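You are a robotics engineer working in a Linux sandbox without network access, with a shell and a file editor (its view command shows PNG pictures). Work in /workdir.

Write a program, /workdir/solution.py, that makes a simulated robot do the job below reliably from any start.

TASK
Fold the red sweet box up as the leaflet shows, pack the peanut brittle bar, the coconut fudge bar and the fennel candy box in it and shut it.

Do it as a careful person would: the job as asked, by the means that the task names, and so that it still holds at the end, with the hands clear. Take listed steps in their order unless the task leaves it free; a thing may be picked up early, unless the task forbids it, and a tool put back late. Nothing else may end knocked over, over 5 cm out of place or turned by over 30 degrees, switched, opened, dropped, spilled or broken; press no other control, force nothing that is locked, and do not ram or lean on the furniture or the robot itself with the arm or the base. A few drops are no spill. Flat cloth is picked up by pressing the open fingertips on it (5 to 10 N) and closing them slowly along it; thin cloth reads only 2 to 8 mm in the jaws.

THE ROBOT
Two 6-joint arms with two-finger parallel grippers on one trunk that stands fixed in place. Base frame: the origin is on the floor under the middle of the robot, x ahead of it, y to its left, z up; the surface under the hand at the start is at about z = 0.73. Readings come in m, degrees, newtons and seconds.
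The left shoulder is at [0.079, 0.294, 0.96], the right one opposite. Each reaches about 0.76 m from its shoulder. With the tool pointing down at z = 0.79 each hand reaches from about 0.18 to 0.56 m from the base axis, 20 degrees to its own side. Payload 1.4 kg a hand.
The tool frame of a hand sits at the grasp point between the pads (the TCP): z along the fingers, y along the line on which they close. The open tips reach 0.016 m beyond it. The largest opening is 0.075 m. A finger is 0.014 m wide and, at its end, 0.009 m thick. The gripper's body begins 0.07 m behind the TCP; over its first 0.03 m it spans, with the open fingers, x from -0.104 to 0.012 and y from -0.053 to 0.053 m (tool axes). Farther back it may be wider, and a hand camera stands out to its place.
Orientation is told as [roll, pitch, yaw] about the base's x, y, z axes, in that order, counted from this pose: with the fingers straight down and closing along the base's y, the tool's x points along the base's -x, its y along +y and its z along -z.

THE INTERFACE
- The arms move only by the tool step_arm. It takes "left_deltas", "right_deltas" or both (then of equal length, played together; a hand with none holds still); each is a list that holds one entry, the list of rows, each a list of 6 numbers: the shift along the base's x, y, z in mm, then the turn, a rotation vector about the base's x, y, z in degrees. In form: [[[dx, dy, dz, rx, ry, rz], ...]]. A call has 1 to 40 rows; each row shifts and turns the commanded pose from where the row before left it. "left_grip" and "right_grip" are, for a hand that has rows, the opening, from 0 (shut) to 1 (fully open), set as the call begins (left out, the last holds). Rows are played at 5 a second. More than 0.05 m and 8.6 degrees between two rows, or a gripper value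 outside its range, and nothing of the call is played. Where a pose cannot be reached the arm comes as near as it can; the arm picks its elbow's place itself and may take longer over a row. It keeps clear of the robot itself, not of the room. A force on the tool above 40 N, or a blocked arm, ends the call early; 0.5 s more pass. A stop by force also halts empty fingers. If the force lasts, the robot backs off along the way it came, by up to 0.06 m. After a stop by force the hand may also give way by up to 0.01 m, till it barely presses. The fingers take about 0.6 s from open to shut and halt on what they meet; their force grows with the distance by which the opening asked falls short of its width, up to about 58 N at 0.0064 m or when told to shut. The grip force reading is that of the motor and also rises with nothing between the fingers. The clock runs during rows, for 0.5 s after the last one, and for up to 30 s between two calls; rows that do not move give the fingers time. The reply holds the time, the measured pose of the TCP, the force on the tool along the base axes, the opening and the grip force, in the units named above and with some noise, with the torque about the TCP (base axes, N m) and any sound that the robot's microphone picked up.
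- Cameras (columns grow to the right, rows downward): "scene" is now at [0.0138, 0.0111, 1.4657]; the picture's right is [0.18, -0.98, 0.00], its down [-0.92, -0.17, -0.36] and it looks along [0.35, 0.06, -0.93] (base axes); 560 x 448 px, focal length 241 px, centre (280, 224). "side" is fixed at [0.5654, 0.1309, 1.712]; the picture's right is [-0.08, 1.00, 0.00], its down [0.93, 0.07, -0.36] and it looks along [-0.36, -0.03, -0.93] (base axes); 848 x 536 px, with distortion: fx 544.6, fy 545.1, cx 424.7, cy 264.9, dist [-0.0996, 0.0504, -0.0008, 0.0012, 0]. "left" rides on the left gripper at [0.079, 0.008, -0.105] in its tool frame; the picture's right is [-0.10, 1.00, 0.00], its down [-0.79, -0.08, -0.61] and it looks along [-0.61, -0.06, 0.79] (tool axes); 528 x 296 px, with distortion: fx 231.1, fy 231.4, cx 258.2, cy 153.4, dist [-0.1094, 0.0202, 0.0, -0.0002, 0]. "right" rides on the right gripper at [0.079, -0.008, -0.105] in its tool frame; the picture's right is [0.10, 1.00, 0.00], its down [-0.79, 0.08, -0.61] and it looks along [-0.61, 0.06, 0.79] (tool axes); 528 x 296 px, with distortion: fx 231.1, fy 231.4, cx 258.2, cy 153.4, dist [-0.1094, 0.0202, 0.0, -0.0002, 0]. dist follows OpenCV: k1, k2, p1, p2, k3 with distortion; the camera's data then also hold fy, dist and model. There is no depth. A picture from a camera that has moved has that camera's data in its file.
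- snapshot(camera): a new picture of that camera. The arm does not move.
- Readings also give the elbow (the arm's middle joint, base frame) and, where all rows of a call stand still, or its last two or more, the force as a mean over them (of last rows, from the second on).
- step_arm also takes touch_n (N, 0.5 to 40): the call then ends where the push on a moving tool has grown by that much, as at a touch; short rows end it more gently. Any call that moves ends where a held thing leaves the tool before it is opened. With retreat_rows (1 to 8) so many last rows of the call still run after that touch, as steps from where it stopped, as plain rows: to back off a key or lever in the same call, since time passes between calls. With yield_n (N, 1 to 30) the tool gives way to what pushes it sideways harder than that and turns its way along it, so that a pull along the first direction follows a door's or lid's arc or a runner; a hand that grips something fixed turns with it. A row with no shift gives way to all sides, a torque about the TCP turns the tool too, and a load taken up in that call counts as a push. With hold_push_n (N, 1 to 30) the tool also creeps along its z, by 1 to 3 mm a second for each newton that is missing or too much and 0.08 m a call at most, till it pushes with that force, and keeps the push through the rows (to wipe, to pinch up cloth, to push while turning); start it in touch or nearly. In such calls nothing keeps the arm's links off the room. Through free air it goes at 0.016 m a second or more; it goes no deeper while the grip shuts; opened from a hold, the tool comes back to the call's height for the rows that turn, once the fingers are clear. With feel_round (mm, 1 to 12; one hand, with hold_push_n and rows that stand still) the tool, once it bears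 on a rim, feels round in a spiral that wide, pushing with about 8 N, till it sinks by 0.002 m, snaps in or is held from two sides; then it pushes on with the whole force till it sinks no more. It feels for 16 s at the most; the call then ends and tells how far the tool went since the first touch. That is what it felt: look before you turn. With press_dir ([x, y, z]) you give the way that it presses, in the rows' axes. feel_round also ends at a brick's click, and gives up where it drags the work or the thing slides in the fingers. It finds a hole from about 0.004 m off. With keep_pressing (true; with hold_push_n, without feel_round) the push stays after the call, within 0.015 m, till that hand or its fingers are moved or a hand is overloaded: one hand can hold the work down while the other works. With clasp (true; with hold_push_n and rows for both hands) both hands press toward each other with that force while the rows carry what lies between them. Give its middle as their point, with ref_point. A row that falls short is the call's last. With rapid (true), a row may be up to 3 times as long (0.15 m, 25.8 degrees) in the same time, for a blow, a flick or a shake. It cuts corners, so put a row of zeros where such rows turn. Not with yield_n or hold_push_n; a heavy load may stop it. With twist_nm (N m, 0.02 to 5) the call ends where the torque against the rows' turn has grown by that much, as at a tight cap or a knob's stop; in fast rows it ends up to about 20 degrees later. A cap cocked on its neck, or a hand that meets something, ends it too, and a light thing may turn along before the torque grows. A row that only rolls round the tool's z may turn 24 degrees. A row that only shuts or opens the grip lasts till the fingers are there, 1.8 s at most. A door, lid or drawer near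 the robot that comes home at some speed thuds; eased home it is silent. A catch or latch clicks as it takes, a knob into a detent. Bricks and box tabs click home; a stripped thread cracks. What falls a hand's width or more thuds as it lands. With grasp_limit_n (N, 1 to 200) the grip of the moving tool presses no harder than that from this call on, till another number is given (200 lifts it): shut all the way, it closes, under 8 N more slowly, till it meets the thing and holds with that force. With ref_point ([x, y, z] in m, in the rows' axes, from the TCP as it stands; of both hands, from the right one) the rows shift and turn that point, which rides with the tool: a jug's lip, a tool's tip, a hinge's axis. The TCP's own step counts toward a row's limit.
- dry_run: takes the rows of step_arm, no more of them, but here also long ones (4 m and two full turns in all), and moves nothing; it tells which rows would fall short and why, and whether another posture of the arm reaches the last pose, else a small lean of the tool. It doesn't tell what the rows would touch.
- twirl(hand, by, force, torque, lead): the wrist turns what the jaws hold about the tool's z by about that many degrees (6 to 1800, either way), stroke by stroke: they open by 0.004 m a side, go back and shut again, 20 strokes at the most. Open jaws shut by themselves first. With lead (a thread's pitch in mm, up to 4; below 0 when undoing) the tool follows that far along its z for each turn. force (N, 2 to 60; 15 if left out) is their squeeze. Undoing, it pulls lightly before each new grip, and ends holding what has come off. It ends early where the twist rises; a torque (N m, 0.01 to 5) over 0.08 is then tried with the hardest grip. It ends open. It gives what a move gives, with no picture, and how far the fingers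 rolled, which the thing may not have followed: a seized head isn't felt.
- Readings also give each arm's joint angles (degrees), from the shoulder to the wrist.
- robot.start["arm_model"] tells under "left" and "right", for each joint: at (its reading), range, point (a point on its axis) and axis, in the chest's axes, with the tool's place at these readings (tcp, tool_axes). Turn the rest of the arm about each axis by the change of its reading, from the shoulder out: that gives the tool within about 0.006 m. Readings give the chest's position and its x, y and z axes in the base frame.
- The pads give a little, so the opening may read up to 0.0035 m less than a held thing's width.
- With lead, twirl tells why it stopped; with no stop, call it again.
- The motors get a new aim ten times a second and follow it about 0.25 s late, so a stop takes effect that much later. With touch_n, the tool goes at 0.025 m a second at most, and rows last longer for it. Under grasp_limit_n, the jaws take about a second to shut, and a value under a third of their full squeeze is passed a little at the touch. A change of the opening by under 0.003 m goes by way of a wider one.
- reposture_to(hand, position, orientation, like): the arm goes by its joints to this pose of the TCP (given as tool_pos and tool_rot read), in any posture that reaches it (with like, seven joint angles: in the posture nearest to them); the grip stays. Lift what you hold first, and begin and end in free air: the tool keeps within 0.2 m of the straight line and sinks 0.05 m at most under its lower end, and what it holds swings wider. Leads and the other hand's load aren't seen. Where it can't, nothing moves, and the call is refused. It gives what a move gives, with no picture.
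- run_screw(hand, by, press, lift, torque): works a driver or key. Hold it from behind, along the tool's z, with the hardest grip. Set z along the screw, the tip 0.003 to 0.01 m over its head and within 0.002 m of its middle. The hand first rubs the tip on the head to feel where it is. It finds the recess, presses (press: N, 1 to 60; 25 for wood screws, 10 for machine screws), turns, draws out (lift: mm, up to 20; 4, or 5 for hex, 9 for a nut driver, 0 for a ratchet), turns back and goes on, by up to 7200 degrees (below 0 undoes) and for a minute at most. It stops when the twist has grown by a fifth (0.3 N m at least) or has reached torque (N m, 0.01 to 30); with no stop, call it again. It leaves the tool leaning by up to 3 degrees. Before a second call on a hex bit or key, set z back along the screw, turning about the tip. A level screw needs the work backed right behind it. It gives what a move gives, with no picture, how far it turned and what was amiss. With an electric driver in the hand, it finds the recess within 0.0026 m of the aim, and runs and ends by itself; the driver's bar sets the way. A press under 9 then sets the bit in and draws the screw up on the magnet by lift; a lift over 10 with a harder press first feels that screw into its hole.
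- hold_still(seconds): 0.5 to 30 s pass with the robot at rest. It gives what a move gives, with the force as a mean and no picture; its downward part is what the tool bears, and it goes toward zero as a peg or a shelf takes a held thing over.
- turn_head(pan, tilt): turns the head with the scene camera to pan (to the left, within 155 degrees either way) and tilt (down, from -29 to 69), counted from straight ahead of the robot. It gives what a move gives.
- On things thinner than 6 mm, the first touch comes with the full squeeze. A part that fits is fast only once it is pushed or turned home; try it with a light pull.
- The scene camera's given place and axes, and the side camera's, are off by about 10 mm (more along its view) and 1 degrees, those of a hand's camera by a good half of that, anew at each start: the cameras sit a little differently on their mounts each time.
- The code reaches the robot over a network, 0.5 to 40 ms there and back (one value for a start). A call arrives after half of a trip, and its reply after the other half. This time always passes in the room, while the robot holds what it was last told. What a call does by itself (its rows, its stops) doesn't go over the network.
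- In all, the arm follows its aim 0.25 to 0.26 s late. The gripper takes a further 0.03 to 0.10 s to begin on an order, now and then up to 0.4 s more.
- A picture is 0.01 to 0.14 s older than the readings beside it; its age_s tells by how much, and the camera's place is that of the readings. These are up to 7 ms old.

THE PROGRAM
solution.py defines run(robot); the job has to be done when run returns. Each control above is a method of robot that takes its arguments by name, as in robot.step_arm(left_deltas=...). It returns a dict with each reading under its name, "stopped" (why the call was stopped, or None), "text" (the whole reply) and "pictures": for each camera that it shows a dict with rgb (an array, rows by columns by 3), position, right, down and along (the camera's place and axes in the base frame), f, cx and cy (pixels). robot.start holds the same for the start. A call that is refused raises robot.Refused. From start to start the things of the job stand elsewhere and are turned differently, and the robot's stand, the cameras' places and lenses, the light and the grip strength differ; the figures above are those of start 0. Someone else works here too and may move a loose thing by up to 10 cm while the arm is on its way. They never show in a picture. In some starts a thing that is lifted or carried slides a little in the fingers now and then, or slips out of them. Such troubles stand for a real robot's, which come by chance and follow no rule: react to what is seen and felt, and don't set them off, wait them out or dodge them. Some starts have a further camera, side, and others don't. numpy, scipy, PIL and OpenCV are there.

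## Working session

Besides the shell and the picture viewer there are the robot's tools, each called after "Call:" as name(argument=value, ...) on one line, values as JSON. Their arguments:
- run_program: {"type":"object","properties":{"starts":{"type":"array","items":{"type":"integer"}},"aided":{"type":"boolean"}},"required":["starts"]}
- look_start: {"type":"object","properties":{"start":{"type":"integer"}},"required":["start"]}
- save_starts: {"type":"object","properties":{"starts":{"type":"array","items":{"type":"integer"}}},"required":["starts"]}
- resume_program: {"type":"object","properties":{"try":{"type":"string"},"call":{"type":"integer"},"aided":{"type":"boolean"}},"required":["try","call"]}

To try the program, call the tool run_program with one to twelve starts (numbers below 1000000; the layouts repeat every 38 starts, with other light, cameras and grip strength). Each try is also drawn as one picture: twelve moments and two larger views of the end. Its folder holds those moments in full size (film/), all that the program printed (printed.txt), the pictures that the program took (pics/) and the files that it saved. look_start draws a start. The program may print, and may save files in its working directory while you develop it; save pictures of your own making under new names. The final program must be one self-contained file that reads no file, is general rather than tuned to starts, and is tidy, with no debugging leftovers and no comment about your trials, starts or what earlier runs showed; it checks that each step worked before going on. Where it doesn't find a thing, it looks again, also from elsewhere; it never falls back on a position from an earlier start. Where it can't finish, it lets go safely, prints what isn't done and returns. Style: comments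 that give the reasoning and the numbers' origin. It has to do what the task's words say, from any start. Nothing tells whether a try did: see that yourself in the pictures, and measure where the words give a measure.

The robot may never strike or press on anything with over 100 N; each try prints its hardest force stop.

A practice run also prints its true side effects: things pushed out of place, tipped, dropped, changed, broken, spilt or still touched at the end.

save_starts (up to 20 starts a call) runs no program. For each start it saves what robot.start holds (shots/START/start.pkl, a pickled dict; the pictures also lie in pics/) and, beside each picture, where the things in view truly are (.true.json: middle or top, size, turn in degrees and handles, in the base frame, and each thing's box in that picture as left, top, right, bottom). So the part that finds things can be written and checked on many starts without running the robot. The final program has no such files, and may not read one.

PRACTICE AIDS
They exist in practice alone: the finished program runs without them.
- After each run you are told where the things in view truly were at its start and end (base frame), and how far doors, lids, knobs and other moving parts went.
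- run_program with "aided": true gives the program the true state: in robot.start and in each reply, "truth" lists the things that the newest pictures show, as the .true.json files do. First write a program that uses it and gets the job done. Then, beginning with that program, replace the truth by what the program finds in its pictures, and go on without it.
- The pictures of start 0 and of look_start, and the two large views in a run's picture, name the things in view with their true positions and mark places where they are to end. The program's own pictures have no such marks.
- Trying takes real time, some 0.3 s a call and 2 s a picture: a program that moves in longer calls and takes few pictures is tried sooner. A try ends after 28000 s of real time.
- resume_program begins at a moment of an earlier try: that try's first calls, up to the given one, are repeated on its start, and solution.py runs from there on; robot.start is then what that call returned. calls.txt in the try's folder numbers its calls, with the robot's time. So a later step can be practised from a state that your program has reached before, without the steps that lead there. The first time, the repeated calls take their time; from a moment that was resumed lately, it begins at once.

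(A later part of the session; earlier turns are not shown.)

Call:
run_program(starts=[454,421,448,431,450,422,445,427,436,419,447,425], aided=true)

```text
start 454: the program ran to its end; ended at 1700 s after 874 calls; force stops 0; side effects: none; picture: runs/106_start454/film.png
truly, at the start (base frame, m): red sweet box middle [0.453, -0.186, 0.731], turned -110.0 degrees; peanut brittle bar middle [0.4, 0.227, 0.738], turned 3.0 degrees; red sweet box inside top [0.457, -0.187, 0.733], turned -110.0 degrees; coconut fudge bar middle [0.508, 0.149, 0.738], turned -158.0 degrees; fennel candy box middle [0.574, 0.288, 0.739], turned 82.0 degrees; red sweet box front wall middle [0.368, -0.154, 0.731], turned to 0.0 degrees (shut 90.0, open 0.0); red sweet box left front ear middle [0.409, -0.046, 0.731], turned to -0.0 degrees (shut 90.0, open 0.0); red sweet box right front ear middle [0.328, -0.263, 0.731], turned to -0.0 degrees (shut 90.0, open 0.0); red sweet box left outer wall middle [0.497, -0.068, 0.731], turned to -0.0 degrees (shut 90.0, open 0.0); red sweet box right outer wall middle [0.409, -0.304, 0.731], turned to -0.0 degrees (shut 90.0, open 0.0); red sweet box left wall top middle [0.51, -0.034, 0.731], turned to 0.0 degrees (shut 90.0, open 0.0); red sweet box back wall middle [0.539, -0.218, 0.731], turned to -0.0 degrees (shut 90.0, open 0.0); red sweet box right wall top middle [0.396, -0.338, 0.731], turned to 0.0 degrees (shut 90.0, open 0.0); red sweet box left inner wall middle [0.522, -0.001, 0.731], turned to 0.0 degrees (shut 90.0, open 0.0); red sweet box left back ear middle [0.578, -0.109, 0.731], turned to 0.0 degrees (shut 90.0, open 0.0); red sweet box right back ear middle [0.497, -0.327, 0.731], turned to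 0.0 degrees (shut 90.0, open 0.0)
truly, at the end (base frame, m): red sweet box middle [0.413, -0.012, 0.731], turned -88.0 degrees; peanut brittle bar middle [0.402, -0.012, 0.741], turned -88.0 degrees; red sweet box inside top [0.417, -0.012, 0.733], turned -88.0 degrees; coconut fudge bar middle [0.407, -0.019, 0.757], turned 93.0 degrees; fennel candy box middle [0.404, -0.016, 0.775], turned -88.0 degrees; red sweet box right wall top middle [0.416, -0.102, 0.797], turned to 82.6 degrees (shut 90.0, open 0.0); red sweet box right front ear middle [0.383, -0.103, 0.763], turned to 89.5 degrees (shut 90.0, open 0.0); red sweet box right outer wall middle [0.416, -0.106, 0.764], turned to 89.6 degrees (shut 90.0, open 0.0); red sweet box right lid wing middle [0.416, -0.09, 0.77], turned to 100.6 degrees (shut 90.0, open 0.0); red sweet box right inner wall middle [0.416, -0.098, 0.765], turned to 96.7 degrees (shut 90.0, open 0.0); red sweet box lid middle [0.413, -0.012, 0.794], turned to 91.2 degrees (shut 90.0, open 0.0); red sweet box front wall middle [0.353, -0.014, 0.764], turned to 89.0 degrees (shut 90.0, open 0.0); red sweet box tuck flap middle [0.357, -0.014, 0.763], turned to 88.4 degrees (shut 90.0, open 0.0); red sweet box back wall middle [0.471, -0.01, 0.764], turned to 91.1 degrees (shut 90.0, open 0.0); red sweet box left wall top middle [0.41, 0.078, 0.797], turned to 83.2 degrees (shut 90.0, open 0.0); red sweet box left lid wing middle [0.411, 0.066, 0.77], turned to 100.2 degrees (shut 90.0, open 0.0)
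truly, parts that move: red sweet box front wall turns from 90 (shut) to 0 (open) degrees: 0 at the start, 0 to 152.7 on the way, 89 at the end; red sweet box left front ear turns from 90 (shut) to 0 (open) degrees: -0 at the start, -45.2 to 148.9 on the way, 89.5 at the end; red sweet box right front ear turns from 90 (shut) to 0 (open) degrees: -0 at the start, -45.2 to 151 on the way, 89.5 at the end; red sweet box left outer wall turns from 90 (shut) to 0 (open) degrees: -0 at the start, -0.1 to 90.4 on the way, 89.6 at the end; red sweet box right outer wall turns from 90 (shut) to 0 (open) degrees: -0 at the start, -0.1 to 90.4 on the way, 89.6 at the end; red sweet box left wall top turns from 90 (shut) to 0 (open) degrees: 0 at the start, -1.8 to 98.6 on the way, 83.2 at the end; red sweet box back wall turns from 90 (shut) to 0 (open) degrees: -0 at the start, -0.1 to 148.2 on the way, 91.1 at the end; red sweet box right wall top turns from 90 (shut) to 0 (open) degrees: 0 at the start, -1.8 to 97.8 on the way, 82.6 at the end
11 (('lift', -1), ('abort', 56), -20, 0)
survey():1 front():3 back():3 ear(1,back):1 ear(1,front):1 ear(-1,back):1 ear(-1,front):1 side(-1):4 side(1):3 pack(peanutbri:1 pack(coconutfu:1 pack(fennelcan:1 wing(1):1 wing(-1):1 flap():1 shut_lid():3 troubles 1
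calls 874 clock 1700 real 3367 cpu 334

start 421: the program ran to its end; ended at 2152 s after 1092 calls; force stops 1, the hardest at 40 N; side effects: none; picture: runs/106_start421/film.png
truly, at the start (base frame, m): red sweet box middle [0.414, -0.085, 0.731], turned -94.0 degrees; peanut brittle bar middle [0.222, 0.152, 0.738], turned 72.0 degrees; red sweet box inside top [0.418, -0.085, 0.733], turned -94.0 degrees; coconut fudge bar middle [0.377, 0.342, 0.738], turned -89.0 degrees; fennel candy box middle [0.375, 0.215, 0.739], turned -135.0 degrees; red sweet box front wall middle [0.323, -0.079, 0.731], turned to 0.0 degrees (shut 90.0, open 0.0); red sweet box left front ear middle [0.332, 0.037, 0.731], turned to -0.0 degrees (shut 90.0, open 0.0); red sweet box right front ear middle [0.316, -0.195, 0.731], turned to -0.0 degrees (shut 90.0, open 0.0); red sweet box left outer wall middle [0.422, 0.041, 0.731], turned to -0.0 degrees (shut 90.0, open 0.0); red sweet box left wall top middle [0.425, 0.076, 0.731], turned to 0.0 degrees (shut 90.0, open 0.0); red sweet box right outer wall middle [0.405, -0.211, 0.731], turned to -0.0 degrees (shut 90.0, open 0.0); red sweet box left inner wall middle [0.427, 0.112, 0.731], turned to 0.0 degrees (shut 90.0, open 0.0); red sweet box right wall top middle [0.402, -0.247, 0.731], turned to 0.0 degrees (shut 90.0, open 0.0); red sweet box back wall middle [0.505, -0.091, 0.731], turned to -0.0 degrees (shut 90.0, open 0.0); red sweet box left back ear middle [0.512, 0.025, 0.731], turned to 0.0 degrees (shut 90.0, open 0.0); red sweet box right inner wall middle [0.4, -0.282, 0.731], turned to 0.0 degrees (shut 90.0, open 0.0)
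truly, at the end (base frame, m): red sweet box middle [0.387, -0.058, 0.731], turned -95.0 degrees; peanut brittle bar middle [0.378, -0.055, 0.741], turned -95.0 degrees; red sweet box inside top [0.391, -0.058, 0.733], turned -95.0 degrees; coconut fudge bar middle [0.38, -0.054, 0.757], turned 84.0 degrees; fennel candy box middle [0.379, -0.052, 0.775], turned 83.0 degrees; red sweet box right wall top middle [0.379, -0.148, 0.797], turned to 81.5 degrees (shut 90.0, open 0.0); red sweet box lid middle [0.388, -0.058, 0.794], turned to 91.4 degrees (shut 90.0, open 0.0); red sweet box right lid wing middle [0.381, -0.135, 0.771], turned to 102.5 degrees (shut 90.0, open 0.0); red sweet box right inner wall middle [0.379, -0.144, 0.766], turned to 97.8 degrees (shut 90.0, open 0.0); red sweet box right outer wall middle [0.378, -0.151, 0.764], turned to 89.6 degrees (shut 90.0, open 0.0); red sweet box right back ear middle [0.411, -0.151, 0.762], turned to 89.5 degrees (shut 90.0, open 0.0); red sweet box right front ear middle [0.346, -0.145, 0.763], turned to 89.5 degrees (shut 90.0, open 0.0); red sweet box back wall middle [0.445, -0.063, 0.764], turned to 90.9 degrees (shut 90.0, open 0.0); red sweet box left wall top middle [0.395, 0.032, 0.797], turned to 84.1 degrees (shut 90.0, open 0.0); red sweet box front wall middle [0.328, -0.052, 0.764], turned to 89.3 degrees (shut 90.0, open 0.0); red sweet box tuck flap middle [0.331, -0.053, 0.763], turned to 88.2 degrees (shut 90.0, open 0.0)
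truly, parts that move: red sweet box front wall turns from 90 (shut) to 0 (open) degrees: 0 at the start, 0 to 152.2 on the way, 89.3 at the end; red sweet box left front ear turns from 90 (shut) to 0 (open) degrees: -0 at the start, -43.4 to 150.5 on the way, 89.5 at the end; red sweet box right front ear turns from 90 (shut) to 0 (open) degrees: -0 at the start, -43.4 to 151.3 on the way, 89.5 at the end; red sweet box left outer wall turns from 90 (shut) to 0 (open) degrees: -0 at the start, -0.2 to 90.4 on the way, 89.6 at the end; red sweet box left wall top turns from 90 (shut) to 0 (open) degrees: 0 at the start, -1.6 to 98.5 on the way, 84.1 at the end; red sweet box right outer wall turns from 90 (shut) to 0 (open) degrees: -0 at the start, -0.3 to 90.4 on the way, 89.6 at the end; red sweet box left inner wall turns from 90 (shut) to 0 (open) degrees: 0 at the start, -0.4 to 109.8 on the way, 95.4 at the end; red sweet box right wall top turns from 90 (shut) to 0 (open) degrees: 0 at the start, -2.6 to 98.7 on the way, 81.5 at the end
1 (('abort', 56), None, -30, 0)
survey():1 front():4 back():4 ear(1,back):1 ear(1,front):1 ear(-1,back):2 ear(-1,front):1 side(-1):4 side(1):5 pack(peanutbri:4 pack(coconutfu:1 pack(fennelcan:1 wing(1):2 wing(-1):3 flap():1 shut_lid():5 troubles 6
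calls 1092 clock 2152 real 4226 cpu 419

start 448: the program ran to its end; ended at 1906 s after 970 calls; force stops 1, the hardest at 40 N; side effects: none; picture: runs/106_start448/film.png
truly, at the start (base frame, m): red sweet box middle [0.321, -0.125, 0.731], turned -105.0 degrees; peanut brittle bar middle [0.39, 0.217, 0.738], turned 142.0 degrees; red sweet box inside top [0.324, -0.126, 0.733], turned -105.0 degrees; coconut fudge bar middle [0.514, 0.274, 0.738], turned -136.0 degrees; fennel candy box middle [0.498, 0.118, 0.739], turned 114.0 degrees; red sweet box front wall middle [0.233, -0.102, 0.731], turned to 0.0 degrees (shut 90.0, open 0.0); red sweet box left inner wall middle [0.372, 0.065, 0.731], turned to 0.0 degrees (shut 90.0, open 0.0); red sweet box left front ear middle [0.264, 0.01, 0.731], turned to -0.0 degrees (shut 90.0, open 0.0); red sweet box left wall top middle [0.363, 0.031, 0.731], turned to 0.0 degrees (shut 90.0, open 0.0); red sweet box left outer wall middle [0.354, -0.004, 0.731], turned to -0.0 degrees (shut 90.0, open 0.0); red sweet box right front ear middle [0.203, -0.214, 0.731], turned to -0.0 degrees (shut 90.0, open 0.0); red sweet box right outer wall middle [0.288, -0.247, 0.731], turned to -0.0 degrees (shut 90.0, open 0.0); red sweet box back wall middle [0.409, -0.149, 0.731], turned to -0.0 degrees (shut 90.0, open 0.0); red sweet box left back ear middle [0.438, -0.037, 0.731], turned to 0.0 degrees (shut 90.0, open 0.0); red sweet box right wall top middle [0.278, -0.282, 0.731], turned to 0.0 degrees (shut 90.0, open 0.0); red sweet box right back ear middle [0.377, -0.261, 0.731], turned to 0.0 degrees (shut 90.0, open 0.0)
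truly, at the end (base frame, m): red sweet box middle [0.333, -0.026, 0.731], turned -88.0 degrees; peanut brittle bar middle [0.325, -0.029, 0.741], turned 92.0 degrees; red sweet box inside top [0.337, -0.026, 0.733], turned -88.0 degrees; coconut fudge bar middle [0.322, -0.027, 0.757], turned 93.0 degrees; fennel candy box middle [0.323, -0.024, 0.775], turned 92.0 degrees; red sweet box right wall top middle [0.336, -0.116, 0.797], turned to 82.7 degrees (shut 90.0, open 0.0); red sweet box lid middle [0.333, -0.026, 0.794], turned to 91.2 degrees (shut 90.0, open 0.0); red sweet box right lid wing middle [0.336, -0.103, 0.77], turned to 100.4 degrees (shut 90.0, open 0.0); red sweet box right front ear middle [0.303, -0.117, 0.763], turned to 89.5 degrees (shut 90.0, open 0.0); red sweet box right inner wall middle [0.336, -0.112, 0.765], turned to 96.6 degrees (shut 90.0, open 0.0); red sweet box front wall middle [0.274, -0.027, 0.764], turned to 89.1 degrees (shut 90.0, open 0.0); red sweet box tuck flap middle [0.277, -0.027, 0.763], turned to 88.5 degrees (shut 90.0, open 0.0); red sweet box right outer wall middle [0.336, -0.119, 0.764], turned to 89.6 degrees (shut 90.0, open 0.0); red sweet box back wall middle [0.392, -0.024, 0.764], turned to 91.2 degrees (shut 90.0, open 0.0); red sweet box left wall top middle [0.331, 0.065, 0.797], turned to 82.5 degrees (shut 90.0, open 0.0); red sweet box left lid wing middle [0.332, 0.052, 0.77], turned to 100.3 degrees (shut 90.0, open 0.0)
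truly, parts that move: red sweet box front wall turns from 90 (shut) to 0 (open) degrees: 0 at the start, -0.1 to 153.6 on the way, 89.1 at the end; red sweet box left inner wall turns from 90 (shut) to 0 (open) degrees: 0 at the start, -0.1 to 110.8 on the way, 96.8 at the end; red sweet box left front ear turns from 90 (shut) to 0 (open) degrees: -0 at the start, -48.3 to 150.3 on the way, 89.5 at the end; red sweet box left wall top turns from 90 (shut) to 0 (open) degrees: 0 at the start, -1.3 to 98.3 on the way, 82.5 at the end; red sweet box left outer wall turns from 90 (shut) to 0 (open) degrees: -0 at the start, -0 to 90.4 on the way, 89.6 at the end; red sweet box right front ear turns from 90 (shut) to 0 (open) degrees: -0 at the start, -48.3 to 150.3 on the way, 89.5 at the end; red sweet box right outer wall turns from 90 (shut) to 0 (open) degrees: -0 at the start, -0.2 to 90.4 on the way, 89.6 at the end; red sweet box back wall turns from 90 (shut) to 0 (open) degrees: -0 at the start, -0 to 148.4 on the way, 91.2 at the end
3 (('lift', 0), None, -20, 0)
survey():1 front():6 back():3 ear(1,back):1 ear(1,front):1 ear(-1,back):1 ear(-1,front):1 side(-1):4 side(1):5 pack(peanutbri:1 pack(coconutfu:1 pack(fennelcan:1 wing(1):1 wing(-1):1 flap():1 shut_lid():1 troubles 2
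calls 970 clock 1906 real 3931 cpu 414

start 431: the program ran to its end; ended at 1619 s after 842 calls; force stops 0; side effects: none; picture: runs/106_start431/film.png
truly, at the start (base frame, m): red sweet box middle [0.435, -0.162, 0.731], turned -104.0 degrees; peanut brittle bar middle [0.354, 0.42, 0.738], turned 77.0 degrees; red sweet box inside top [0.439, -0.163, 0.733], turned -104.0 degrees; coconut fudge bar middle [0.488, 0.166, 0.738], turned 13.0 degrees; fennel candy box middle [0.345, 0.15, 0.739], turned 67.0 degrees; red sweet box front wall middle [0.346, -0.14, 0.731], turned to 0.0 degrees (shut 90.0, open 0.0); red sweet box left front ear middle [0.376, -0.028, 0.731], turned to -0.0 degrees (shut 90.0, open 0.0); red sweet box right front ear middle [0.319, -0.253, 0.731], turned to -0.0 degrees (shut 90.0, open 0.0); red sweet box left outer wall middle [0.466, -0.04, 0.731], turned to -0.0 degrees (shut 90.0, open 0.0); red sweet box left inner wall middle [0.483, 0.029, 0.731], turned to 0.0 degrees (shut 90.0, open 0.0); red sweet box left wall top middle [0.475, -0.006, 0.731], turned to 0.0 degrees (shut 90.0, open 0.0); leaflet middle [0.679, 0.318, 0.863], turned -89.0 degrees; red sweet box right outer wall middle [0.404, -0.285, 0.731], turned to -0.0 degrees (shut 90.0, open 0.0); red sweet box right wall top middle [0.395, -0.319, 0.731], turned to 0.0 degrees (shut 90.0, open 0.0); red sweet box back wall middle [0.524, -0.185, 0.731], turned to -0.0 degrees (shut 90.0, open 0.0); red sweet box left back ear middle [0.551, -0.072, 0.731], turned to 0.0 degrees (shut 90.0, open 0.0)
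truly, at the end (base frame, m): red sweet box middle [0.385, 0.022, 0.731], turned -76.0 degrees; peanut brittle bar middle [0.377, 0.026, 0.741], turned -77.0 degrees; red sweet box inside top [0.388, 0.023, 0.733], turned -76.0 degrees; coconut fudge bar middle [0.381, 0.023, 0.757], turned -78.0 degrees; fennel candy box middle [0.38, 0.018, 0.775], turned -76.0 degrees; red sweet box left wall top middle [0.363, 0.11, 0.797], turned to 83.8 degrees (shut 90.0, open 0.0); red sweet box lid middle [0.385, 0.022, 0.794], turned to 91.2 degrees (shut 90.0, open 0.0); red sweet box left front ear middle [0.331, 0.102, 0.763], turned to 89.5 degrees (shut 90.0, open 0.0); red sweet box left lid wing middle [0.367, 0.098, 0.77], turned to 100.8 degrees (shut 90.0, open 0.0); red sweet box left inner wall middle [0.364, 0.106, 0.765], turned to 95.5 degrees (shut 90.0, open 0.0); red sweet box left outer wall middle [0.363, 0.113, 0.764], turned to 89.6 degrees (shut 90.0, open 0.0); red sweet box front wall middle [0.327, 0.008, 0.764], turned to 89.2 degrees (shut 90.0, open 0.0); red sweet box tuck flap middle [0.33, 0.009, 0.763], turned to 88.4 degrees (shut 90.0, open 0.0); red sweet box left back ear middle [0.395, 0.117, 0.762], turned to 89.5 degrees (shut 90.0, open 0.0); red sweet box back wall middle [0.441, 0.036, 0.764], turned to 91.1 degrees (shut 90.0, open 0.0); red sweet box right wall top middle [0.406, -0.066, 0.797], turned to 82.3 degrees (shut 90.0, open 0.0)
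truly, parts that move: red sweet box front wall turns from 90 (shut) to 0 (open) degrees: 0 at the start, 0 to 153.7 on the way, 89.2 at the end; red sweet box left front ear turns from 90 (shut) to 0 (open) degrees: -0 at the start, -48.8 to 151.6 on the way, 89.5 at the end; red sweet box right front ear turns from 90 (shut) to 0 (open) degrees: -0 at the start, -48.8 to 151 on the way, 89.5 at the end; red sweet box left outer wall turns from 90 (shut) to 0 (open) degrees: -0 at the start, -0.1 to 90.4 on the way, 89.6 at the end; red sweet box left inner wall turns from 90 (shut) to 0 (open) degrees: 0 at the start, -2.9 to 111.1 on the way, 95.5 at the end; red sweet box left wall top turns from 90 (shut) to 0 (open) degrees: 0 at the start, -0.5 to 104 on the way, 83.8 at the end; red sweet box right outer wall turns from 90 (shut) to 0 (open) degrees: -0 at the start, -0.1 to 90.4 on the way, 89.6 at the end; red sweet box right wall top turns from 90 (shut) to 0 (open) degrees: 0 at the start, -2.4 to 98.8 on the way, 82.3 at the end
10 (('abort', 66), None, -25, 0)
survey():1 front():4 back():3 ear(1,back):1 ear(1,front):1 ear(-1,back):1 ear(-1,front):1 side(-1):4 side(1):4 pack(peanutbri:1 pack(coconutfu:1 pack(fennelcan:1 wing(1):1 wing(-1):1 flap():1 shut_lid():2 troubles 1
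calls 842 clock 1619 real 3234 cpu 251

start 450: the program ran to its end; ended at 1663 s after 854 calls; force stops 0; side effects: none; picture: runs/106_start450/film.png
truly, at the start (base frame, m): red sweet box middle [0.33, -0.122, 0.731], turned -118.0 degrees; peanut brittle bar middle [0.329, 0.147, 0.738], turned 38.0 degrees; red sweet box inside top [0.333, -0.124, 0.733], turned -118.0 degrees; coconut fudge bar middle [0.455, 0.272, 0.738], turned -111.0 degrees; fennel candy box middle [0.442, 0.161, 0.739], turned 31.0 degrees; red sweet box front wall middle [0.249, -0.079, 0.731], turned to 0.0 degrees (shut 90.0, open 0.0); red sweet box left outer wall middle [0.39, -0.012, 0.731], turned to -0.0 degrees (shut 90.0, open 0.0); red sweet box back wall middle [0.41, -0.166, 0.731], turned to -0.0 degrees (shut 90.0, open 0.0); red sweet box left front ear middle [0.306, 0.023, 0.731], turned to -0.0 degrees (shut 90.0, open 0.0); red sweet box left back ear middle [0.464, -0.063, 0.731], turned to 0.0 degrees (shut 90.0, open 0.0); red sweet box left wall top middle [0.407, 0.02, 0.731], turned to 0.0 degrees (shut 90.0, open 0.0); red sweet box right outer wall middle [0.27, -0.233, 0.731], turned to -0.0 degrees (shut 90.0, open 0.0); red sweet box right front ear middle [0.195, -0.182, 0.731], turned to -0.0 degrees (shut 90.0, open 0.0); red sweet box left inner wall middle [0.424, 0.051, 0.731], turned to 0.0 degrees (shut 90.0, open 0.0); red sweet box right back ear middle [0.353, -0.268, 0.731], turned to 0.0 degrees (shut 90.0, open 0.0); red sweet box right wall top middle [0.252, -0.265, 0.731], turned to 0.0 degrees (shut 90.0, open 0.0)
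truly, at the end (base frame, m): red sweet box middle [0.353, -0.033, 0.731], turned -92.0 degrees; peanut brittle bar middle [0.35, -0.035, 0.741], turned -93.0 degrees; red sweet box inside top [0.357, -0.034, 0.733], turned -92.0 degrees; coconut fudge bar middle [0.349, -0.036, 0.757], turned 87.0 degrees; fennel candy box middle [0.356, -0.033, 0.775], turned -93.0 degrees; red sweet box left wall top middle [0.357, 0.057, 0.797], turned to 80.7 degrees (shut 90.0, open 0.0); red sweet box lid middle [0.362, -0.034, 0.794], turned to 98.7 degrees (shut 90.0, open 0.0); red sweet box left lid wing middle [0.366, 0.044, 0.77], turned to 100.8 degrees (shut 90.0, open 0.0); red sweet box left inner wall middle [0.357, 0.053, 0.766], turned to 98.6 degrees (shut 90.0, open 0.0); red sweet box left front ear middle [0.324, 0.058, 0.763], turned to 89.5 degrees (shut 90.0, open 0.0); red sweet box left outer wall middle [0.357, 0.06, 0.764], turned to 89.6 degrees (shut 90.0, open 0.0); red sweet box front wall middle [0.295, -0.031, 0.764], turned to 90.1 degrees (shut 90.0, open 0.0); red sweet box tuck flap middle [0.301, -0.031, 0.763], turned to 80.2 degrees (shut 90.0, open 0.0); red sweet box left back ear middle [0.393, 0.055, 0.765], turned to 89.5 degrees (shut 90.0, open 0.0); red sweet box right wall top middle [0.35, -0.124, 0.797], turned to 82.5 degrees (shut 90.0, open 0.0); red sweet box back wall middle [0.416, -0.036, 0.764], turned to 83.6 degrees (shut 90.0, open 0.0)
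truly, parts that move: red sweet box front wall turns from 90 (shut) to 0 (open) degrees: 0 at the start, 0 to 152.7 on the way, 90.1 at the end; red sweet box left outer wall turns from 90 (shut) to 0 (open) degrees: -0 at the start, -0.1 to 90.4 on the way, 89.6 at the end; red sweet box back wall turns from 90 (shut) to 0 (open) degrees: -0 at the start, -0 to 147.9 on the way, 83.6 at the end; red sweet box left front ear turns from 90 (shut) to 0 (open) degrees: -0 at the start, -45.5 to 151.4 on the way, 89.5 at the end; red sweet box left back ear turns from 90 (shut) to 0 (open) degrees: 0 at the start, -27.8 to 160.7 on the way, 89.5 at the end; red sweet box left wall top turns from 90 (shut) to 0 (open) degrees: 0 at the start, -1.4 to 97.8 on the way, 80.7 at the end; red sweet box right outer wall turns from 90 (shut) to 0 (open) degrees: -0 at the start, -0.1 to 90.4 on the way, 89.6 at the end; red sweet box right front ear turns from 90 (shut) to 0 (open) degrees: -0 at the start, -45.5 to 150.5 on the way, 89.5 at the end
8 (('wide', 0), None, -20, 16)
survey():1 front():3 back():3 ear(1,back):1 ear(1,front):1 ear(-1,back):1 ear(-1,front):1 side(-1):4 side(1):4 pack(peanutbri:1 pack(coconutfu:1 pack(fennelcan:1 wing(1):1 wing(-1):1 flap():1 shut_lid():2 troubles 0
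calls 854 clock 1663 real 3260 cpu 281

start 422: the program ran to its end; ended at 1740 s after 894 calls; force stops 0; side effects: none; picture: runs/106_start422/film.png
truly, at the start (base frame, m): red sweet box middle [0.403, -0.138, 0.731], turned -89.0 degrees; peanut brittle bar middle [0.308, 0.375, 0.738], turned -29.0 degrees; red sweet box inside top [0.407, -0.138, 0.733], turned -89.0 degrees; coconut fudge bar middle [0.289, 0.129, 0.738], turned -121.0 degrees; fennel candy box middle [0.478, 0.231, 0.739], turned 145.0 degrees; red sweet box front wall middle [0.312, -0.139, 0.731], turned to 0.0 degrees (shut 90.0, open 0.0); red sweet box left front ear middle [0.312, -0.023, 0.731], turned to -0.0 degrees (shut 90.0, open 0.0); red sweet box left outer wall middle [0.402, -0.012, 0.731], turned to -0.0 degrees (shut 90.0, open 0.0); red sweet box left wall top middle [0.401, 0.024, 0.731], turned to 0.0 degrees (shut 90.0, open 0.0); red sweet box right front ear middle [0.314, -0.255, 0.731], turned to -0.0 degrees (shut 90.0, open 0.0); red sweet box back wall middle [0.495, -0.137, 0.731], turned to -0.0 degrees (shut 90.0, open 0.0); red sweet box left inner wall middle [0.401, 0.059, 0.731], turned to 0.0 degrees (shut 90.0, open 0.0); red sweet box right outer wall middle [0.405, -0.264, 0.731], turned to -0.0 degrees (shut 90.0, open 0.0); red sweet box left back ear middle [0.492, -0.021, 0.731], turned to 0.0 degrees (shut 90.0, open 0.0); red sweet box right wall top middle [0.405, -0.3, 0.731], turned to 0.0 degrees (shut 90.0, open 0.0); red sweet box right back ear middle [0.495, -0.253, 0.731], turned to 0.0 degrees (shut 90.0, open 0.0)
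truly, at the end (base frame, m): red sweet box middle [0.381, -0.027, 0.731], turned -89.0 degrees; peanut brittle bar middle [0.374, -0.025, 0.741], turned -89.0 degrees; red sweet box inside top [0.385, -0.027, 0.733], turned -89.0 degrees; coconut fudge bar middle [0.374, -0.026, 0.757], turned -89.0 degrees; fennel candy box middle [0.372, -0.023, 0.775], turned 89.0 degrees; red sweet box left wall top middle [0.379, 0.063, 0.797], turned to 82.3 degrees (shut 90.0, open 0.0); red sweet box left front ear middle [0.346, 0.062, 0.763], turned to 89.5 degrees (shut 90.0, open 0.0); red sweet box left outer wall middle [0.379, 0.066, 0.764], turned to 89.6 degrees (shut 90.0, open 0.0); red sweet box left lid wing middle [0.38, 0.05, 0.77], turned to 100.7 degrees (shut 90.0, open 0.0); red sweet box left inner wall middle [0.379, 0.059, 0.765], turned to 97.0 degrees (shut 90.0, open 0.0); red sweet box left back ear middle [0.411, 0.063, 0.762], turned to 89.5 degrees (shut 90.0, open 0.0); red sweet box front wall middle [0.321, -0.029, 0.764], turned to 89.1 degrees (shut 90.0, open 0.0); red sweet box lid middle [0.381, -0.027, 0.794], turned to 91.2 degrees (shut 90.0, open 0.0); red sweet box tuck flap middle [0.324, -0.029, 0.763], turned to 88.4 degrees (shut 90.0, open 0.0); red sweet box back wall middle [0.439, -0.026, 0.764], turned to 91.1 degrees (shut 90.0, open 0.0); red sweet box right lid wing middle [0.383, -0.105, 0.77], turned to 100.3 degrees (shut 90.0, open 0.0)
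truly, parts that move: red sweet box front wall turns from 90 (shut) to 0 (open) degrees: 0 at the start, 0 to 153.9 on the way, 89.1 at the end; red sweet box left front ear turns from 90 (shut) to 0 (open) degrees: -0 at the start, -49.8 to 151.5 on the way, 89.5 at the end; red sweet box left outer wall turns from 90 (shut) to 0 (open) degrees: -0 at the start, -0.1 to 90.4 on the way, 89.6 at the end; red sweet box left wall top turns from 90 (shut) to 0 (open) degrees: 0 at the start, -1.5 to 97.4 on the way, 82.3 at the end; red sweet box right front ear turns from 90 (shut) to 0 (open) degrees: -0 at the start, -49.8 to 152.8 on the way, 89.5 at the end; red sweet box back wall turns from 90 (shut) to 0 (open) degrees: -0 at the start, -0.1 to 148.8 on the way, 91.1 at the end; red sweet box left inner wall turns from 90 (shut) to 0 (open) degrees: 0 at the start, 0 to 110.2 on the way, 97 at the end; red sweet box right outer wall turns from 90 (shut) to 0 (open) degrees: -0 at the start, -0.2 to 90.4 on the way, 89.6 at the end
7 (('abort', 46), None, -20, 0)
survey():1 front():5 back():3 ear(1,back):1 ear(1,front):1 ear(-1,back):1 ear(-1,front):1 side(-1):4 side(1):5 pack(peanutbri:1 pack(coconutfu:1 pack(fennelcan:1 wing(1):1 wing(-1):1 flap():1 shut_lid():2 troubles 1
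calls 894 clock 1740 real 3548 cpu 346

start 445: the program ran to its end; ended at 1608 s after 803 calls; force stops 1, the hardest at 43 N; side effects: none; picture: runs/106_start445/film.png
truly, at the start (base frame, m): red sweet box middle [0.411, -0.138, 0.731], turned -109.0 degrees; peanut brittle bar middle [0.473, 0.325, 0.738], turned -18.0 degrees; red sweet box inside top [0.415, -0.14, 0.733], turned -109.0 degrees; coconut fudge bar middle [0.377, 0.281, 0.738], turned -87.0 degrees; fennel candy box middle [0.525, 0.227, 0.739], turned -170.0 degrees; red sweet box front wall middle [0.325, -0.109, 0.731], turned to 0.0 degrees (shut 90.0, open 0.0); red sweet box left front ear middle [0.363, 0.001, 0.731], turned to -0.0 degrees (shut 90.0, open 0.0); red sweet box right front ear middle [0.289, -0.22, 0.731], turned to -0.0 degrees (shut 90.0, open 0.0); red sweet box left outer wall middle [0.452, -0.019, 0.731], turned to -0.0 degrees (shut 90.0, open 0.0); red sweet box left wall top middle [0.463, 0.015, 0.731], turned to 0.0 degrees (shut 90.0, open 0.0); red sweet box left inner wall middle [0.474, 0.048, 0.731], turned to 0.0 degrees (shut 90.0, open 0.0); red sweet box right outer wall middle [0.371, -0.258, 0.731], turned to -0.0 degrees (shut 90.0, open 0.0); red sweet box back wall middle [0.498, -0.168, 0.731], turned to -0.0 degrees (shut 90.0, open 0.0); red sweet box left back ear middle [0.534, -0.057, 0.731], turned to 0.0 degrees (shut 90.0, open 0.0); red sweet box right wall top middle [0.36, -0.292, 0.731], turned to 0.0 degrees (shut 90.0, open 0.0); red sweet box right inner wall middle [0.348, -0.325, 0.731], turned to 0.0 degrees (shut 90.0, open 0.0)
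truly, at the end (base frame, m): red sweet box middle [0.404, 0.041, 0.731], turned -61.0 degrees; peanut brittle bar middle [0.473, 0.472, 0.738], turned -33.0 degrees; red sweet box inside top [0.408, 0.042, 0.733], turned -61.0 degrees; coconut fudge bar middle [0.344, 0.436, 0.738], turned 180.0 degrees; fennel candy box middle [0.523, 0.336, 0.739], turned 149.0 degrees; red sweet box left lid wing middle [0.407, 0.163, 0.855], turned to -0.1 degrees (shut 90.0, open 0.0); leaflet middle [0.718, 0.301, 0.863], turned -97.0 degrees; pointed lamp finial middle [0.365, -0.485, 0.762], turned -90.0 degrees; short lamp stem middle [0.48, -0.485, 0.777], turned -90.0 degrees; red sweet box left back ear middle [0.39, 0.135, 0.763], turned to 89.5 degrees (shut 90.0, open 0.0); red sweet box left wall top middle [0.361, 0.12, 0.797], turned to 81.0 degrees (shut 90.0, open 0.0); red sweet box left outer wall middle [0.36, 0.123, 0.764], turned to 89.6 degrees (shut 90.0, open 0.0); red sweet box left inner wall middle [0.363, 0.116, 0.766], turned to 98.3 degrees (shut 90.0, open 0.0); red sweet box tuck flap middle [0.46, 0.071, 0.94], turned to -0.0 degrees (shut 90.0, open 0.0); red sweet box lid middle [0.458, 0.07, 0.854], turned to -0.7 degrees (shut 90.0, open 0.0); red sweet box left front ear middle [0.333, 0.104, 0.763], turned to 89.5 degrees (shut 90.0, open 0.0)
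truly, parts that move: red sweet box front wall turns from 90 (shut) to 0 (open) degrees: 0 at the start, 0 to 154 on the way, 90.3 at the end; red sweet box left front ear turns from 90 (shut) to 0 (open) degrees: -0 at the start, -50 to 150 on the way, 89.5 at the end; red sweet box right front ear turns from 90 (shut) to 0 (open) degrees: -0 at the start, -50 to 150.5 on the way, 89.5 at the end; red sweet box left outer wall turns from 90 (shut) to 0 (open) degrees: -0 at the start, -0.2 to 90.4 on the way, 89.6 at the end; red sweet box left wall top turns from 90 (shut) to 0 (open) degrees: 0 at the start, -1.5 to 96.4 on the way, 81 at the end; red sweet box left inner wall turns from 90 (shut) to 0 (open) degrees: 0 at the start, 0 to 111.2 on the way, 98.3 at the end; red sweet box right outer wall turns from 90 (shut) to 0 (open) degrees: -0 at the start, -0.1 to 90.4 on the way, 89.6 at the end; red sweet box back wall turns from 90 (shut) to 0 (open) degrees: -0 at the start, -0.1 to 148.6 on the way, 89.4 at the end
5 (('wide', 0), None, -30, 20)
survey():1 front():2 back():3 ear(1,back):1 ear(1,front):1 ear(-1,back):1 ear(-1,front):1 side(-1):6 side(1):5 troubles 3
EXC 803 Enough('tries pack(peanutbrittlebar)') if n[0]>D.tries.get(name.split('(')[0],5): raise Enough('tries '+name)
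calls 803 clock 1608 real 3397 cpu 348

start 427: the program ran to its end; ended at 1760 s after 918 calls; force stops 0; side effects: none; picture: runs/106_start427/film.png
truly, at the start (base frame, m): red sweet box middle [0.312, -0.024, 0.731], turned -103.0 degrees; peanut brittle bar middle [0.349, 0.37, 0.738], turned -179.0 degrees; red sweet box inside top [0.316, -0.025, 0.733], turned -103.0 degrees; coconut fudge bar middle [0.375, 0.249, 0.738], turned 128.0 degrees; fennel candy box middle [0.477, 0.155, 0.739], turned 179.0 degrees; red sweet box front wall middle [0.223, -0.004, 0.731], turned to 0.0 degrees (shut 90.0, open 0.0); red sweet box left front ear middle [0.251, 0.109, 0.731], turned to -0.0 degrees (shut 90.0, open 0.0); red sweet box right front ear middle [0.198, -0.117, 0.731], turned to -0.0 degrees (shut 90.0, open 0.0); red sweet box left outer wall middle [0.341, 0.099, 0.731], turned to -0.0 degrees (shut 90.0, open 0.0); red sweet box back wall middle [0.401, -0.045, 0.731], turned to -0.0 degrees (shut 90.0, open 0.0); red sweet box right outer wall middle [0.284, -0.147, 0.731], turned to -0.0 degrees (shut 90.0, open 0.0); red sweet box left wall top middle [0.349, 0.134, 0.731], turned to 0.0 degrees (shut 90.0, open 0.0); red sweet box right wall top middle [0.276, -0.182, 0.731], turned to 0.0 degrees (shut 90.0, open 0.0); red sweet box left back ear middle [0.426, 0.069, 0.731], turned to 0.0 degrees (shut 90.0, open 0.0); red sweet box right back ear middle [0.374, -0.158, 0.731], turned to 0.0 degrees (shut 90.0, open 0.0); red sweet box left inner wall middle [0.357, 0.168, 0.731], turned to 0.0 degrees (shut 90.0, open 0.0)
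truly, at the end (base frame, m): red sweet box middle [0.452, 0.015, 0.731], turned -72.0 degrees; peanut brittle bar middle [0.444, 0.013, 0.741], turned 108.0 degrees; red sweet box inside top [0.455, 0.016, 0.733], turned -72.0 degrees; coconut fudge bar middle [0.442, 0.014, 0.757], turned 107.0 degrees; fennel candy box middle [0.444, 0.014, 0.775], turned 107.0 degrees; red sweet box left wall top middle [0.424, 0.101, 0.797], turned to 81.6 degrees (shut 90.0, open 0.0); red sweet box left lid wing middle [0.429, 0.089, 0.77], turned to 100.5 degrees (shut 90.0, open 0.0); red sweet box left outer wall middle [0.423, 0.104, 0.764], turned to 89.6 degrees (shut 90.0, open 0.0); red sweet box left inner wall middle [0.425, 0.097, 0.766], turned to 97.7 degrees (shut 90.0, open 0.0); red sweet box left front ear middle [0.393, 0.091, 0.763], turned to 89.5 degrees (shut 90.0, open 0.0); red sweet box left back ear middle [0.455, 0.11, 0.762], turned to 89.5 degrees (shut 90.0, open 0.0); red sweet box lid middle [0.452, 0.015, 0.794], turned to 91.6 degrees (shut 90.0, open 0.0); red sweet box back wall middle [0.507, 0.033, 0.764], turned to 90.7 degrees (shut 90.0, open 0.0); red sweet box tuck flap middle [0.398, -0.002, 0.763], turned to 87.9 degrees (shut 90.0, open 0.0); red sweet box front wall middle [0.395, -0.003, 0.764], turned to 89.1 degrees (shut 90.0, open 0.0); red sweet box right wall top middle [0.479, -0.071, 0.797], turned to 81.1 degrees (shut 90.0, open 0.0)
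truly, parts that move: red sweet box front wall turns from 90 (shut) to 0 (open) degrees: 0 at the start, 0 to 153.8 on the way, 89.1 at the end; red sweet box left front ear turns from 90 (shut) to 0 (open) degrees: -0 at the start, -49.5 to 153.8 on the way, 89.5 at the end; red sweet box right front ear turns from 90 (shut) to 0 (open) degrees: -0 at the start, -49.5 to 150.7 on the way, 89.5 at the end; red sweet box left outer wall turns from 90 (shut) to 0 (open) degrees: -0 at the start, -0.1 to 90.4 on the way, 89.6 at the end; red sweet box back wall turns from 90 (shut) to 0 (open) degrees: -0 at the start, -0 to 148.4 on the way, 90.7 at the end; red sweet box right outer wall turns from 90 (shut) to 0 (open) degrees: -0 at the start, -0.2 to 90.4 on the way, 89.6 at the end; red sweet box left wall top turns from 90 (shut) to 0 (open) degrees: 0 at the start, -1.9 to 98.9 on the way, 81.6 at the end; red sweet box right wall top turns from 90 (shut) to 0 (open) degrees: 0 at the start, -1.7 to 98.8 on the way, 81.1 at the end
6 (('lift', -2), None, -12, 0)
survey():1 front():6 back():3 ear(1,back):1 ear(1,front):1 ear(-1,back):1 ear(-1,front):1 side(-1):4 side(1):4 pack(peanutbri:1 pack(coconutfu:2 pack(fennelcan:1 wing(1):1 wing(-1):1 flap():1 shut_lid():3 troubles 1
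calls 918 clock 1760 real 3432 cpu 318

start 436: the program ran to its end; ended at 2209 s after 1090 calls; force stops 1, the hardest at 40 N; side effects: none; picture: runs/106_start436/film.png
truly, at the start (base frame, m): red sweet box middle [0.356, -0.171, 0.731], turned -120.0 degrees; peanut brittle bar middle [0.268, 0.302, 0.738], turned -105.0 degrees; red sweet box inside top [0.36, -0.173, 0.733], turned -120.0 degrees; coconut fudge bar middle [0.267, 0.169, 0.738], turned 51.0 degrees; fennel candy box middle [0.382, 0.156, 0.739], turned 67.0 degrees; leaflet middle [0.57, 0.258, 0.863], turned -96.0 degrees; red sweet box front wall middle [0.277, -0.126, 0.731], turned to 0.0 degrees (shut 90.0, open 0.0); red sweet box left front ear middle [0.336, -0.025, 0.731], turned to -0.0 degrees (shut 90.0, open 0.0); red sweet box left inner wall middle [0.454, 0.0, 0.731], turned to 0.0 degrees (shut 90.0, open 0.0); red sweet box left wall top middle [0.436, -0.03, 0.731], turned to 0.0 degrees (shut 90.0, open 0.0); red sweet box right front ear middle [0.22, -0.227, 0.731], turned to -0.0 degrees (shut 90.0, open 0.0); red sweet box left outer wall middle [0.419, -0.062, 0.731], turned to -0.0 degrees (shut 90.0, open 0.0); red sweet box right outer wall middle [0.294, -0.281, 0.731], turned to -0.0 degrees (shut 90.0, open 0.0); red sweet box back wall middle [0.436, -0.217, 0.731], turned to -0.0 degrees (shut 90.0, open 0.0); red sweet box right wall top middle [0.276, -0.312, 0.731], turned to 0.0 degrees (shut 90.0, open 0.0); red sweet box left back ear middle [0.492, -0.115, 0.731], turned to 0.0 degrees (shut 90.0, open 0.0)
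truly, at the end (base frame, m): red sweet box middle [0.453, -0.048, 0.731], turned -66.0 degrees; peanut brittle bar middle [0.446, -0.052, 0.741], turned 114.0 degrees; red sweet box inside top [0.457, -0.047, 0.733], turned -66.0 degrees; coconut fudge bar middle [0.445, -0.052, 0.757], turned -66.0 degrees; fennel candy box middle [0.442, -0.052, 0.775], turned -66.0 degrees; red sweet box tuck flap middle [0.464, -0.043, 0.918], turned to 64.5 degrees (shut 90.0, open 0.0); red sweet box left lid wing middle [0.446, 0.032, 0.85], turned to 102.2 degrees (shut 90.0, open 0.0); red sweet box lid middle [0.498, -0.029, 0.853], turned to 7.9 degrees (shut 90.0, open 0.0); red sweet box left wall top middle [0.417, 0.034, 0.797], turned to 83.7 degrees (shut 90.0, open 0.0); red sweet box left inner wall middle [0.418, 0.031, 0.765], turned to 95.6 degrees (shut 90.0, open 0.0); red sweet box left outer wall middle [0.416, 0.038, 0.764], turned to 89.6 degrees (shut 90.0, open 0.0); red sweet box left front ear middle [0.388, 0.022, 0.762], turned to 89.5 degrees (shut 90.0, open 0.0); red sweet box left back ear middle [0.446, 0.047, 0.762], turned to 89.5 degrees (shut 90.0, open 0.0); red sweet box right lid wing middle [0.507, -0.109, 0.85], turned to 100.3 degrees (shut 90.0, open 0.0); red sweet box front wall middle [0.399, -0.072, 0.764], turned to 91.2 degrees (shut 90.0, open 0.0); red sweet box back wall middle [0.506, -0.025, 0.764], turned to 91.0 degrees (shut 90.0, open 0.0)
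truly, parts that move: red sweet box front wall turns from 90 (shut) to 0 (open) degrees: 0 at the start, 0 to 152.5 on the way, 91.2 at the end; red sweet box left front ear turns from 90 (shut) to 0 (open) degrees: -0 at the start, -44.5 to 151.7 on the way, 89.5 at the end; red sweet box left inner wall turns from 90 (shut) to 0 (open) degrees: 0 at the start, -0.3 to 112.3 on the way, 95.6 at the end; red sweet box left wall top turns from 90 (shut) to 0 (open) degrees: 0 at the start, -2.4 to 98.9 on the way, 83.7 at the end; red sweet box right front ear turns from 90 (shut) to 0 (open) degrees: -0 at the start, -44.5 to 150.1 on the way, 89.5 at the end; red sweet box left outer wall turns from 90 (shut) to 0 (open) degrees: -0 at the start, -0.1 to 90.4 on the way, 89.6 at the end; red sweet box right outer wall turns from 90 (shut) to 0 (open) degrees: -0 at the start, -0.8 to 90.4 on the way, 89.6 at the end; red sweet box back wall turns from 90 (shut) to 0 (open) degrees: -0 at the start, -0.1 to 148.1 on the way, 91 at the end
4 (('abort', 56), None, -15, 0)
survey():1 front():4 back():3 ear(1,back):1 ear(1,front):1 ear(-1,back):1 ear(-1,front):1 side(-1):4 side(1):3 pack(peanutbri:1 pack(coconutfu:1 pack(fennelcan:1 wing(1):1 wing(-1):2 flap():1 troubles 4
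EXC 1090 Enough('tries shut_lid()') if n[0]>D.tries.get(name.split('(')[0],5): raise Enough('tries '+name)
calls 1090 clock 2209 real 4346 cpu 566

start 419: the program ran to its end; ended at 1907 s after 1022 calls; force stops 0; side effects: none; picture: runs/106_start419/film.png
truly, at the start (base frame, m): red sweet box middle [0.456, -0.069, 0.731], turned -76.0 degrees; peanut brittle bar middle [0.261, 0.199, 0.738], turned -105.0 degrees; red sweet box inside top [0.46, -0.068, 0.733], turned -76.0 degrees; coconut fudge bar middle [0.339, 0.389, 0.738], turned -101.0 degrees; fennel candy box middle [0.439, 0.285, 0.739], turned -140.0 degrees; red sweet box left front ear middle [0.34, 0.021, 0.731], turned to -0.0 degrees (shut 90.0, open 0.0); red sweet box front wall middle [0.368, -0.092, 0.731], turned to 0.0 degrees (shut 90.0, open 0.0); red sweet box left outer wall middle [0.425, 0.053, 0.731], turned to -0.0 degrees (shut 90.0, open 0.0); red sweet box left wall top middle [0.416, 0.087, 0.731], turned to 0.0 degrees (shut 90.0, open 0.0); red sweet box left inner wall middle [0.407, 0.122, 0.731], turned to 0.0 degrees (shut 90.0, open 0.0); red sweet box right front ear middle [0.397, -0.204, 0.731], turned to -0.0 degrees (shut 90.0, open 0.0); red sweet box left back ear middle [0.515, 0.065, 0.731], turned to 0.0 degrees (shut 90.0, open 0.0); red sweet box back wall middle [0.545, -0.047, 0.731], turned to -0.0 degrees (shut 90.0, open 0.0); red sweet box right outer wall middle [0.487, -0.192, 0.731], turned to -0.0 degrees (shut 90.0, open 0.0); red sweet box right wall top middle [0.496, -0.226, 0.731], turned to 0.0 degrees (shut 90.0, open 0.0); red sweet box right back ear middle [0.572, -0.16, 0.731], turned to 0.0 degrees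 (shut 90.0, open 0.0)
truly, at the end (base frame, m): red sweet box middle [0.434, 0.067, 0.731], turned -76.0 degrees; peanut brittle bar middle [0.426, 0.067, 0.741], turned 103.0 degrees; red sweet box inside top [0.438, 0.068, 0.733], turned -76.0 degrees; coconut fudge bar middle [0.425, 0.064, 0.757], turned 103.0 degrees; fennel candy box middle [0.429, 0.065, 0.775], turned 103.0 degrees; red sweet box lid middle [0.435, 0.067, 0.794], turned to 92.3 degrees (shut 90.0, open 0.0); red sweet box left wall top middle [0.412, 0.154, 0.797], turned to 82.8 degrees (shut 90.0, open 0.0); red sweet box front wall middle [0.376, 0.052, 0.764], turned to 88.9 degrees (shut 90.0, open 0.0); red sweet box tuck flap middle [0.38, 0.053, 0.763], turned to 87.2 degrees (shut 90.0, open 0.0); red sweet box left lid wing middle [0.417, 0.142, 0.771], turned to 102.6 degrees (shut 90.0, open 0.0); red sweet box left front ear middle [0.379, 0.146, 0.763], turned to 89.5 degrees (shut 90.0, open 0.0); red sweet box left inner wall middle [0.412, 0.151, 0.765], turned to 96.5 degrees (shut 90.0, open 0.0); red sweet box right wall top middle [0.456, -0.021, 0.797], turned to 81.0 degrees (shut 90.0, open 0.0); red sweet box left outer wall middle [0.411, 0.157, 0.764], turned to 89.6 degrees (shut 90.0, open 0.0); red sweet box right lid wing middle [0.455, -0.007, 0.771], turned to 102.6 degrees (shut 90.0, open 0.0); red sweet box left back ear middle [0.443, 0.162, 0.763], turned to 89.5 degrees (shut 90.0, open 0.0)
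truly, parts that move: red sweet box left front ear turns from 90 (shut) to 0 (open) degrees: -0 at the start, -50.9 to 156.5 on the way, 89.5 at the end; red sweet box front wall turns from 90 (shut) to 0 (open) degrees: 0 at the start, 0 to 154.2 on the way, 88.9 at the end; red sweet box left outer wall turns from 90 (shut) to 0 (open) degrees: -0 at the start, -0.2 to 90.5 on the way, 89.6 at the end; red sweet box left wall top turns from 90 (shut) to 0 (open) degrees: 0 at the start, -1.6 to 98.3 on the way, 82.8 at the end; red sweet box left inner wall turns from 90 (shut) to 0 (open) degrees: 0 at the start, -1.1 to 110.4 on the way, 96.5 at the end; red sweet box right front ear turns from 90 (shut) to 0 (open) degrees: -0 at the start, -50.9 to 151.3 on the way, 89.5 at the end; red sweet box left back ear turns from 90 (shut) to 0 (open) degrees: 0 at the start, -26.7 to 160.9 on the way, 89.5 at the end; red sweet box back wall turns from 90 (shut) to 0 (open) degrees: -0 at the start, -0.1 to 148.6 on the way, 90 at the end
0 (('lift', -1), None, -30, 0)
survey():1 front():6 back():3 ear(1,back):1 ear(1,front):1 ear(-1,back):1 ear(-1,front):1 side(-1):4 side(1):5 pack(peanutbri:1 pack(coconutfu:1 pack(fennelcan:1 wing(1):3 wing(-1):2 flap():1 shut_lid():2 troubles 0
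calls 1022 clock 1907 real 3815 cpu 325

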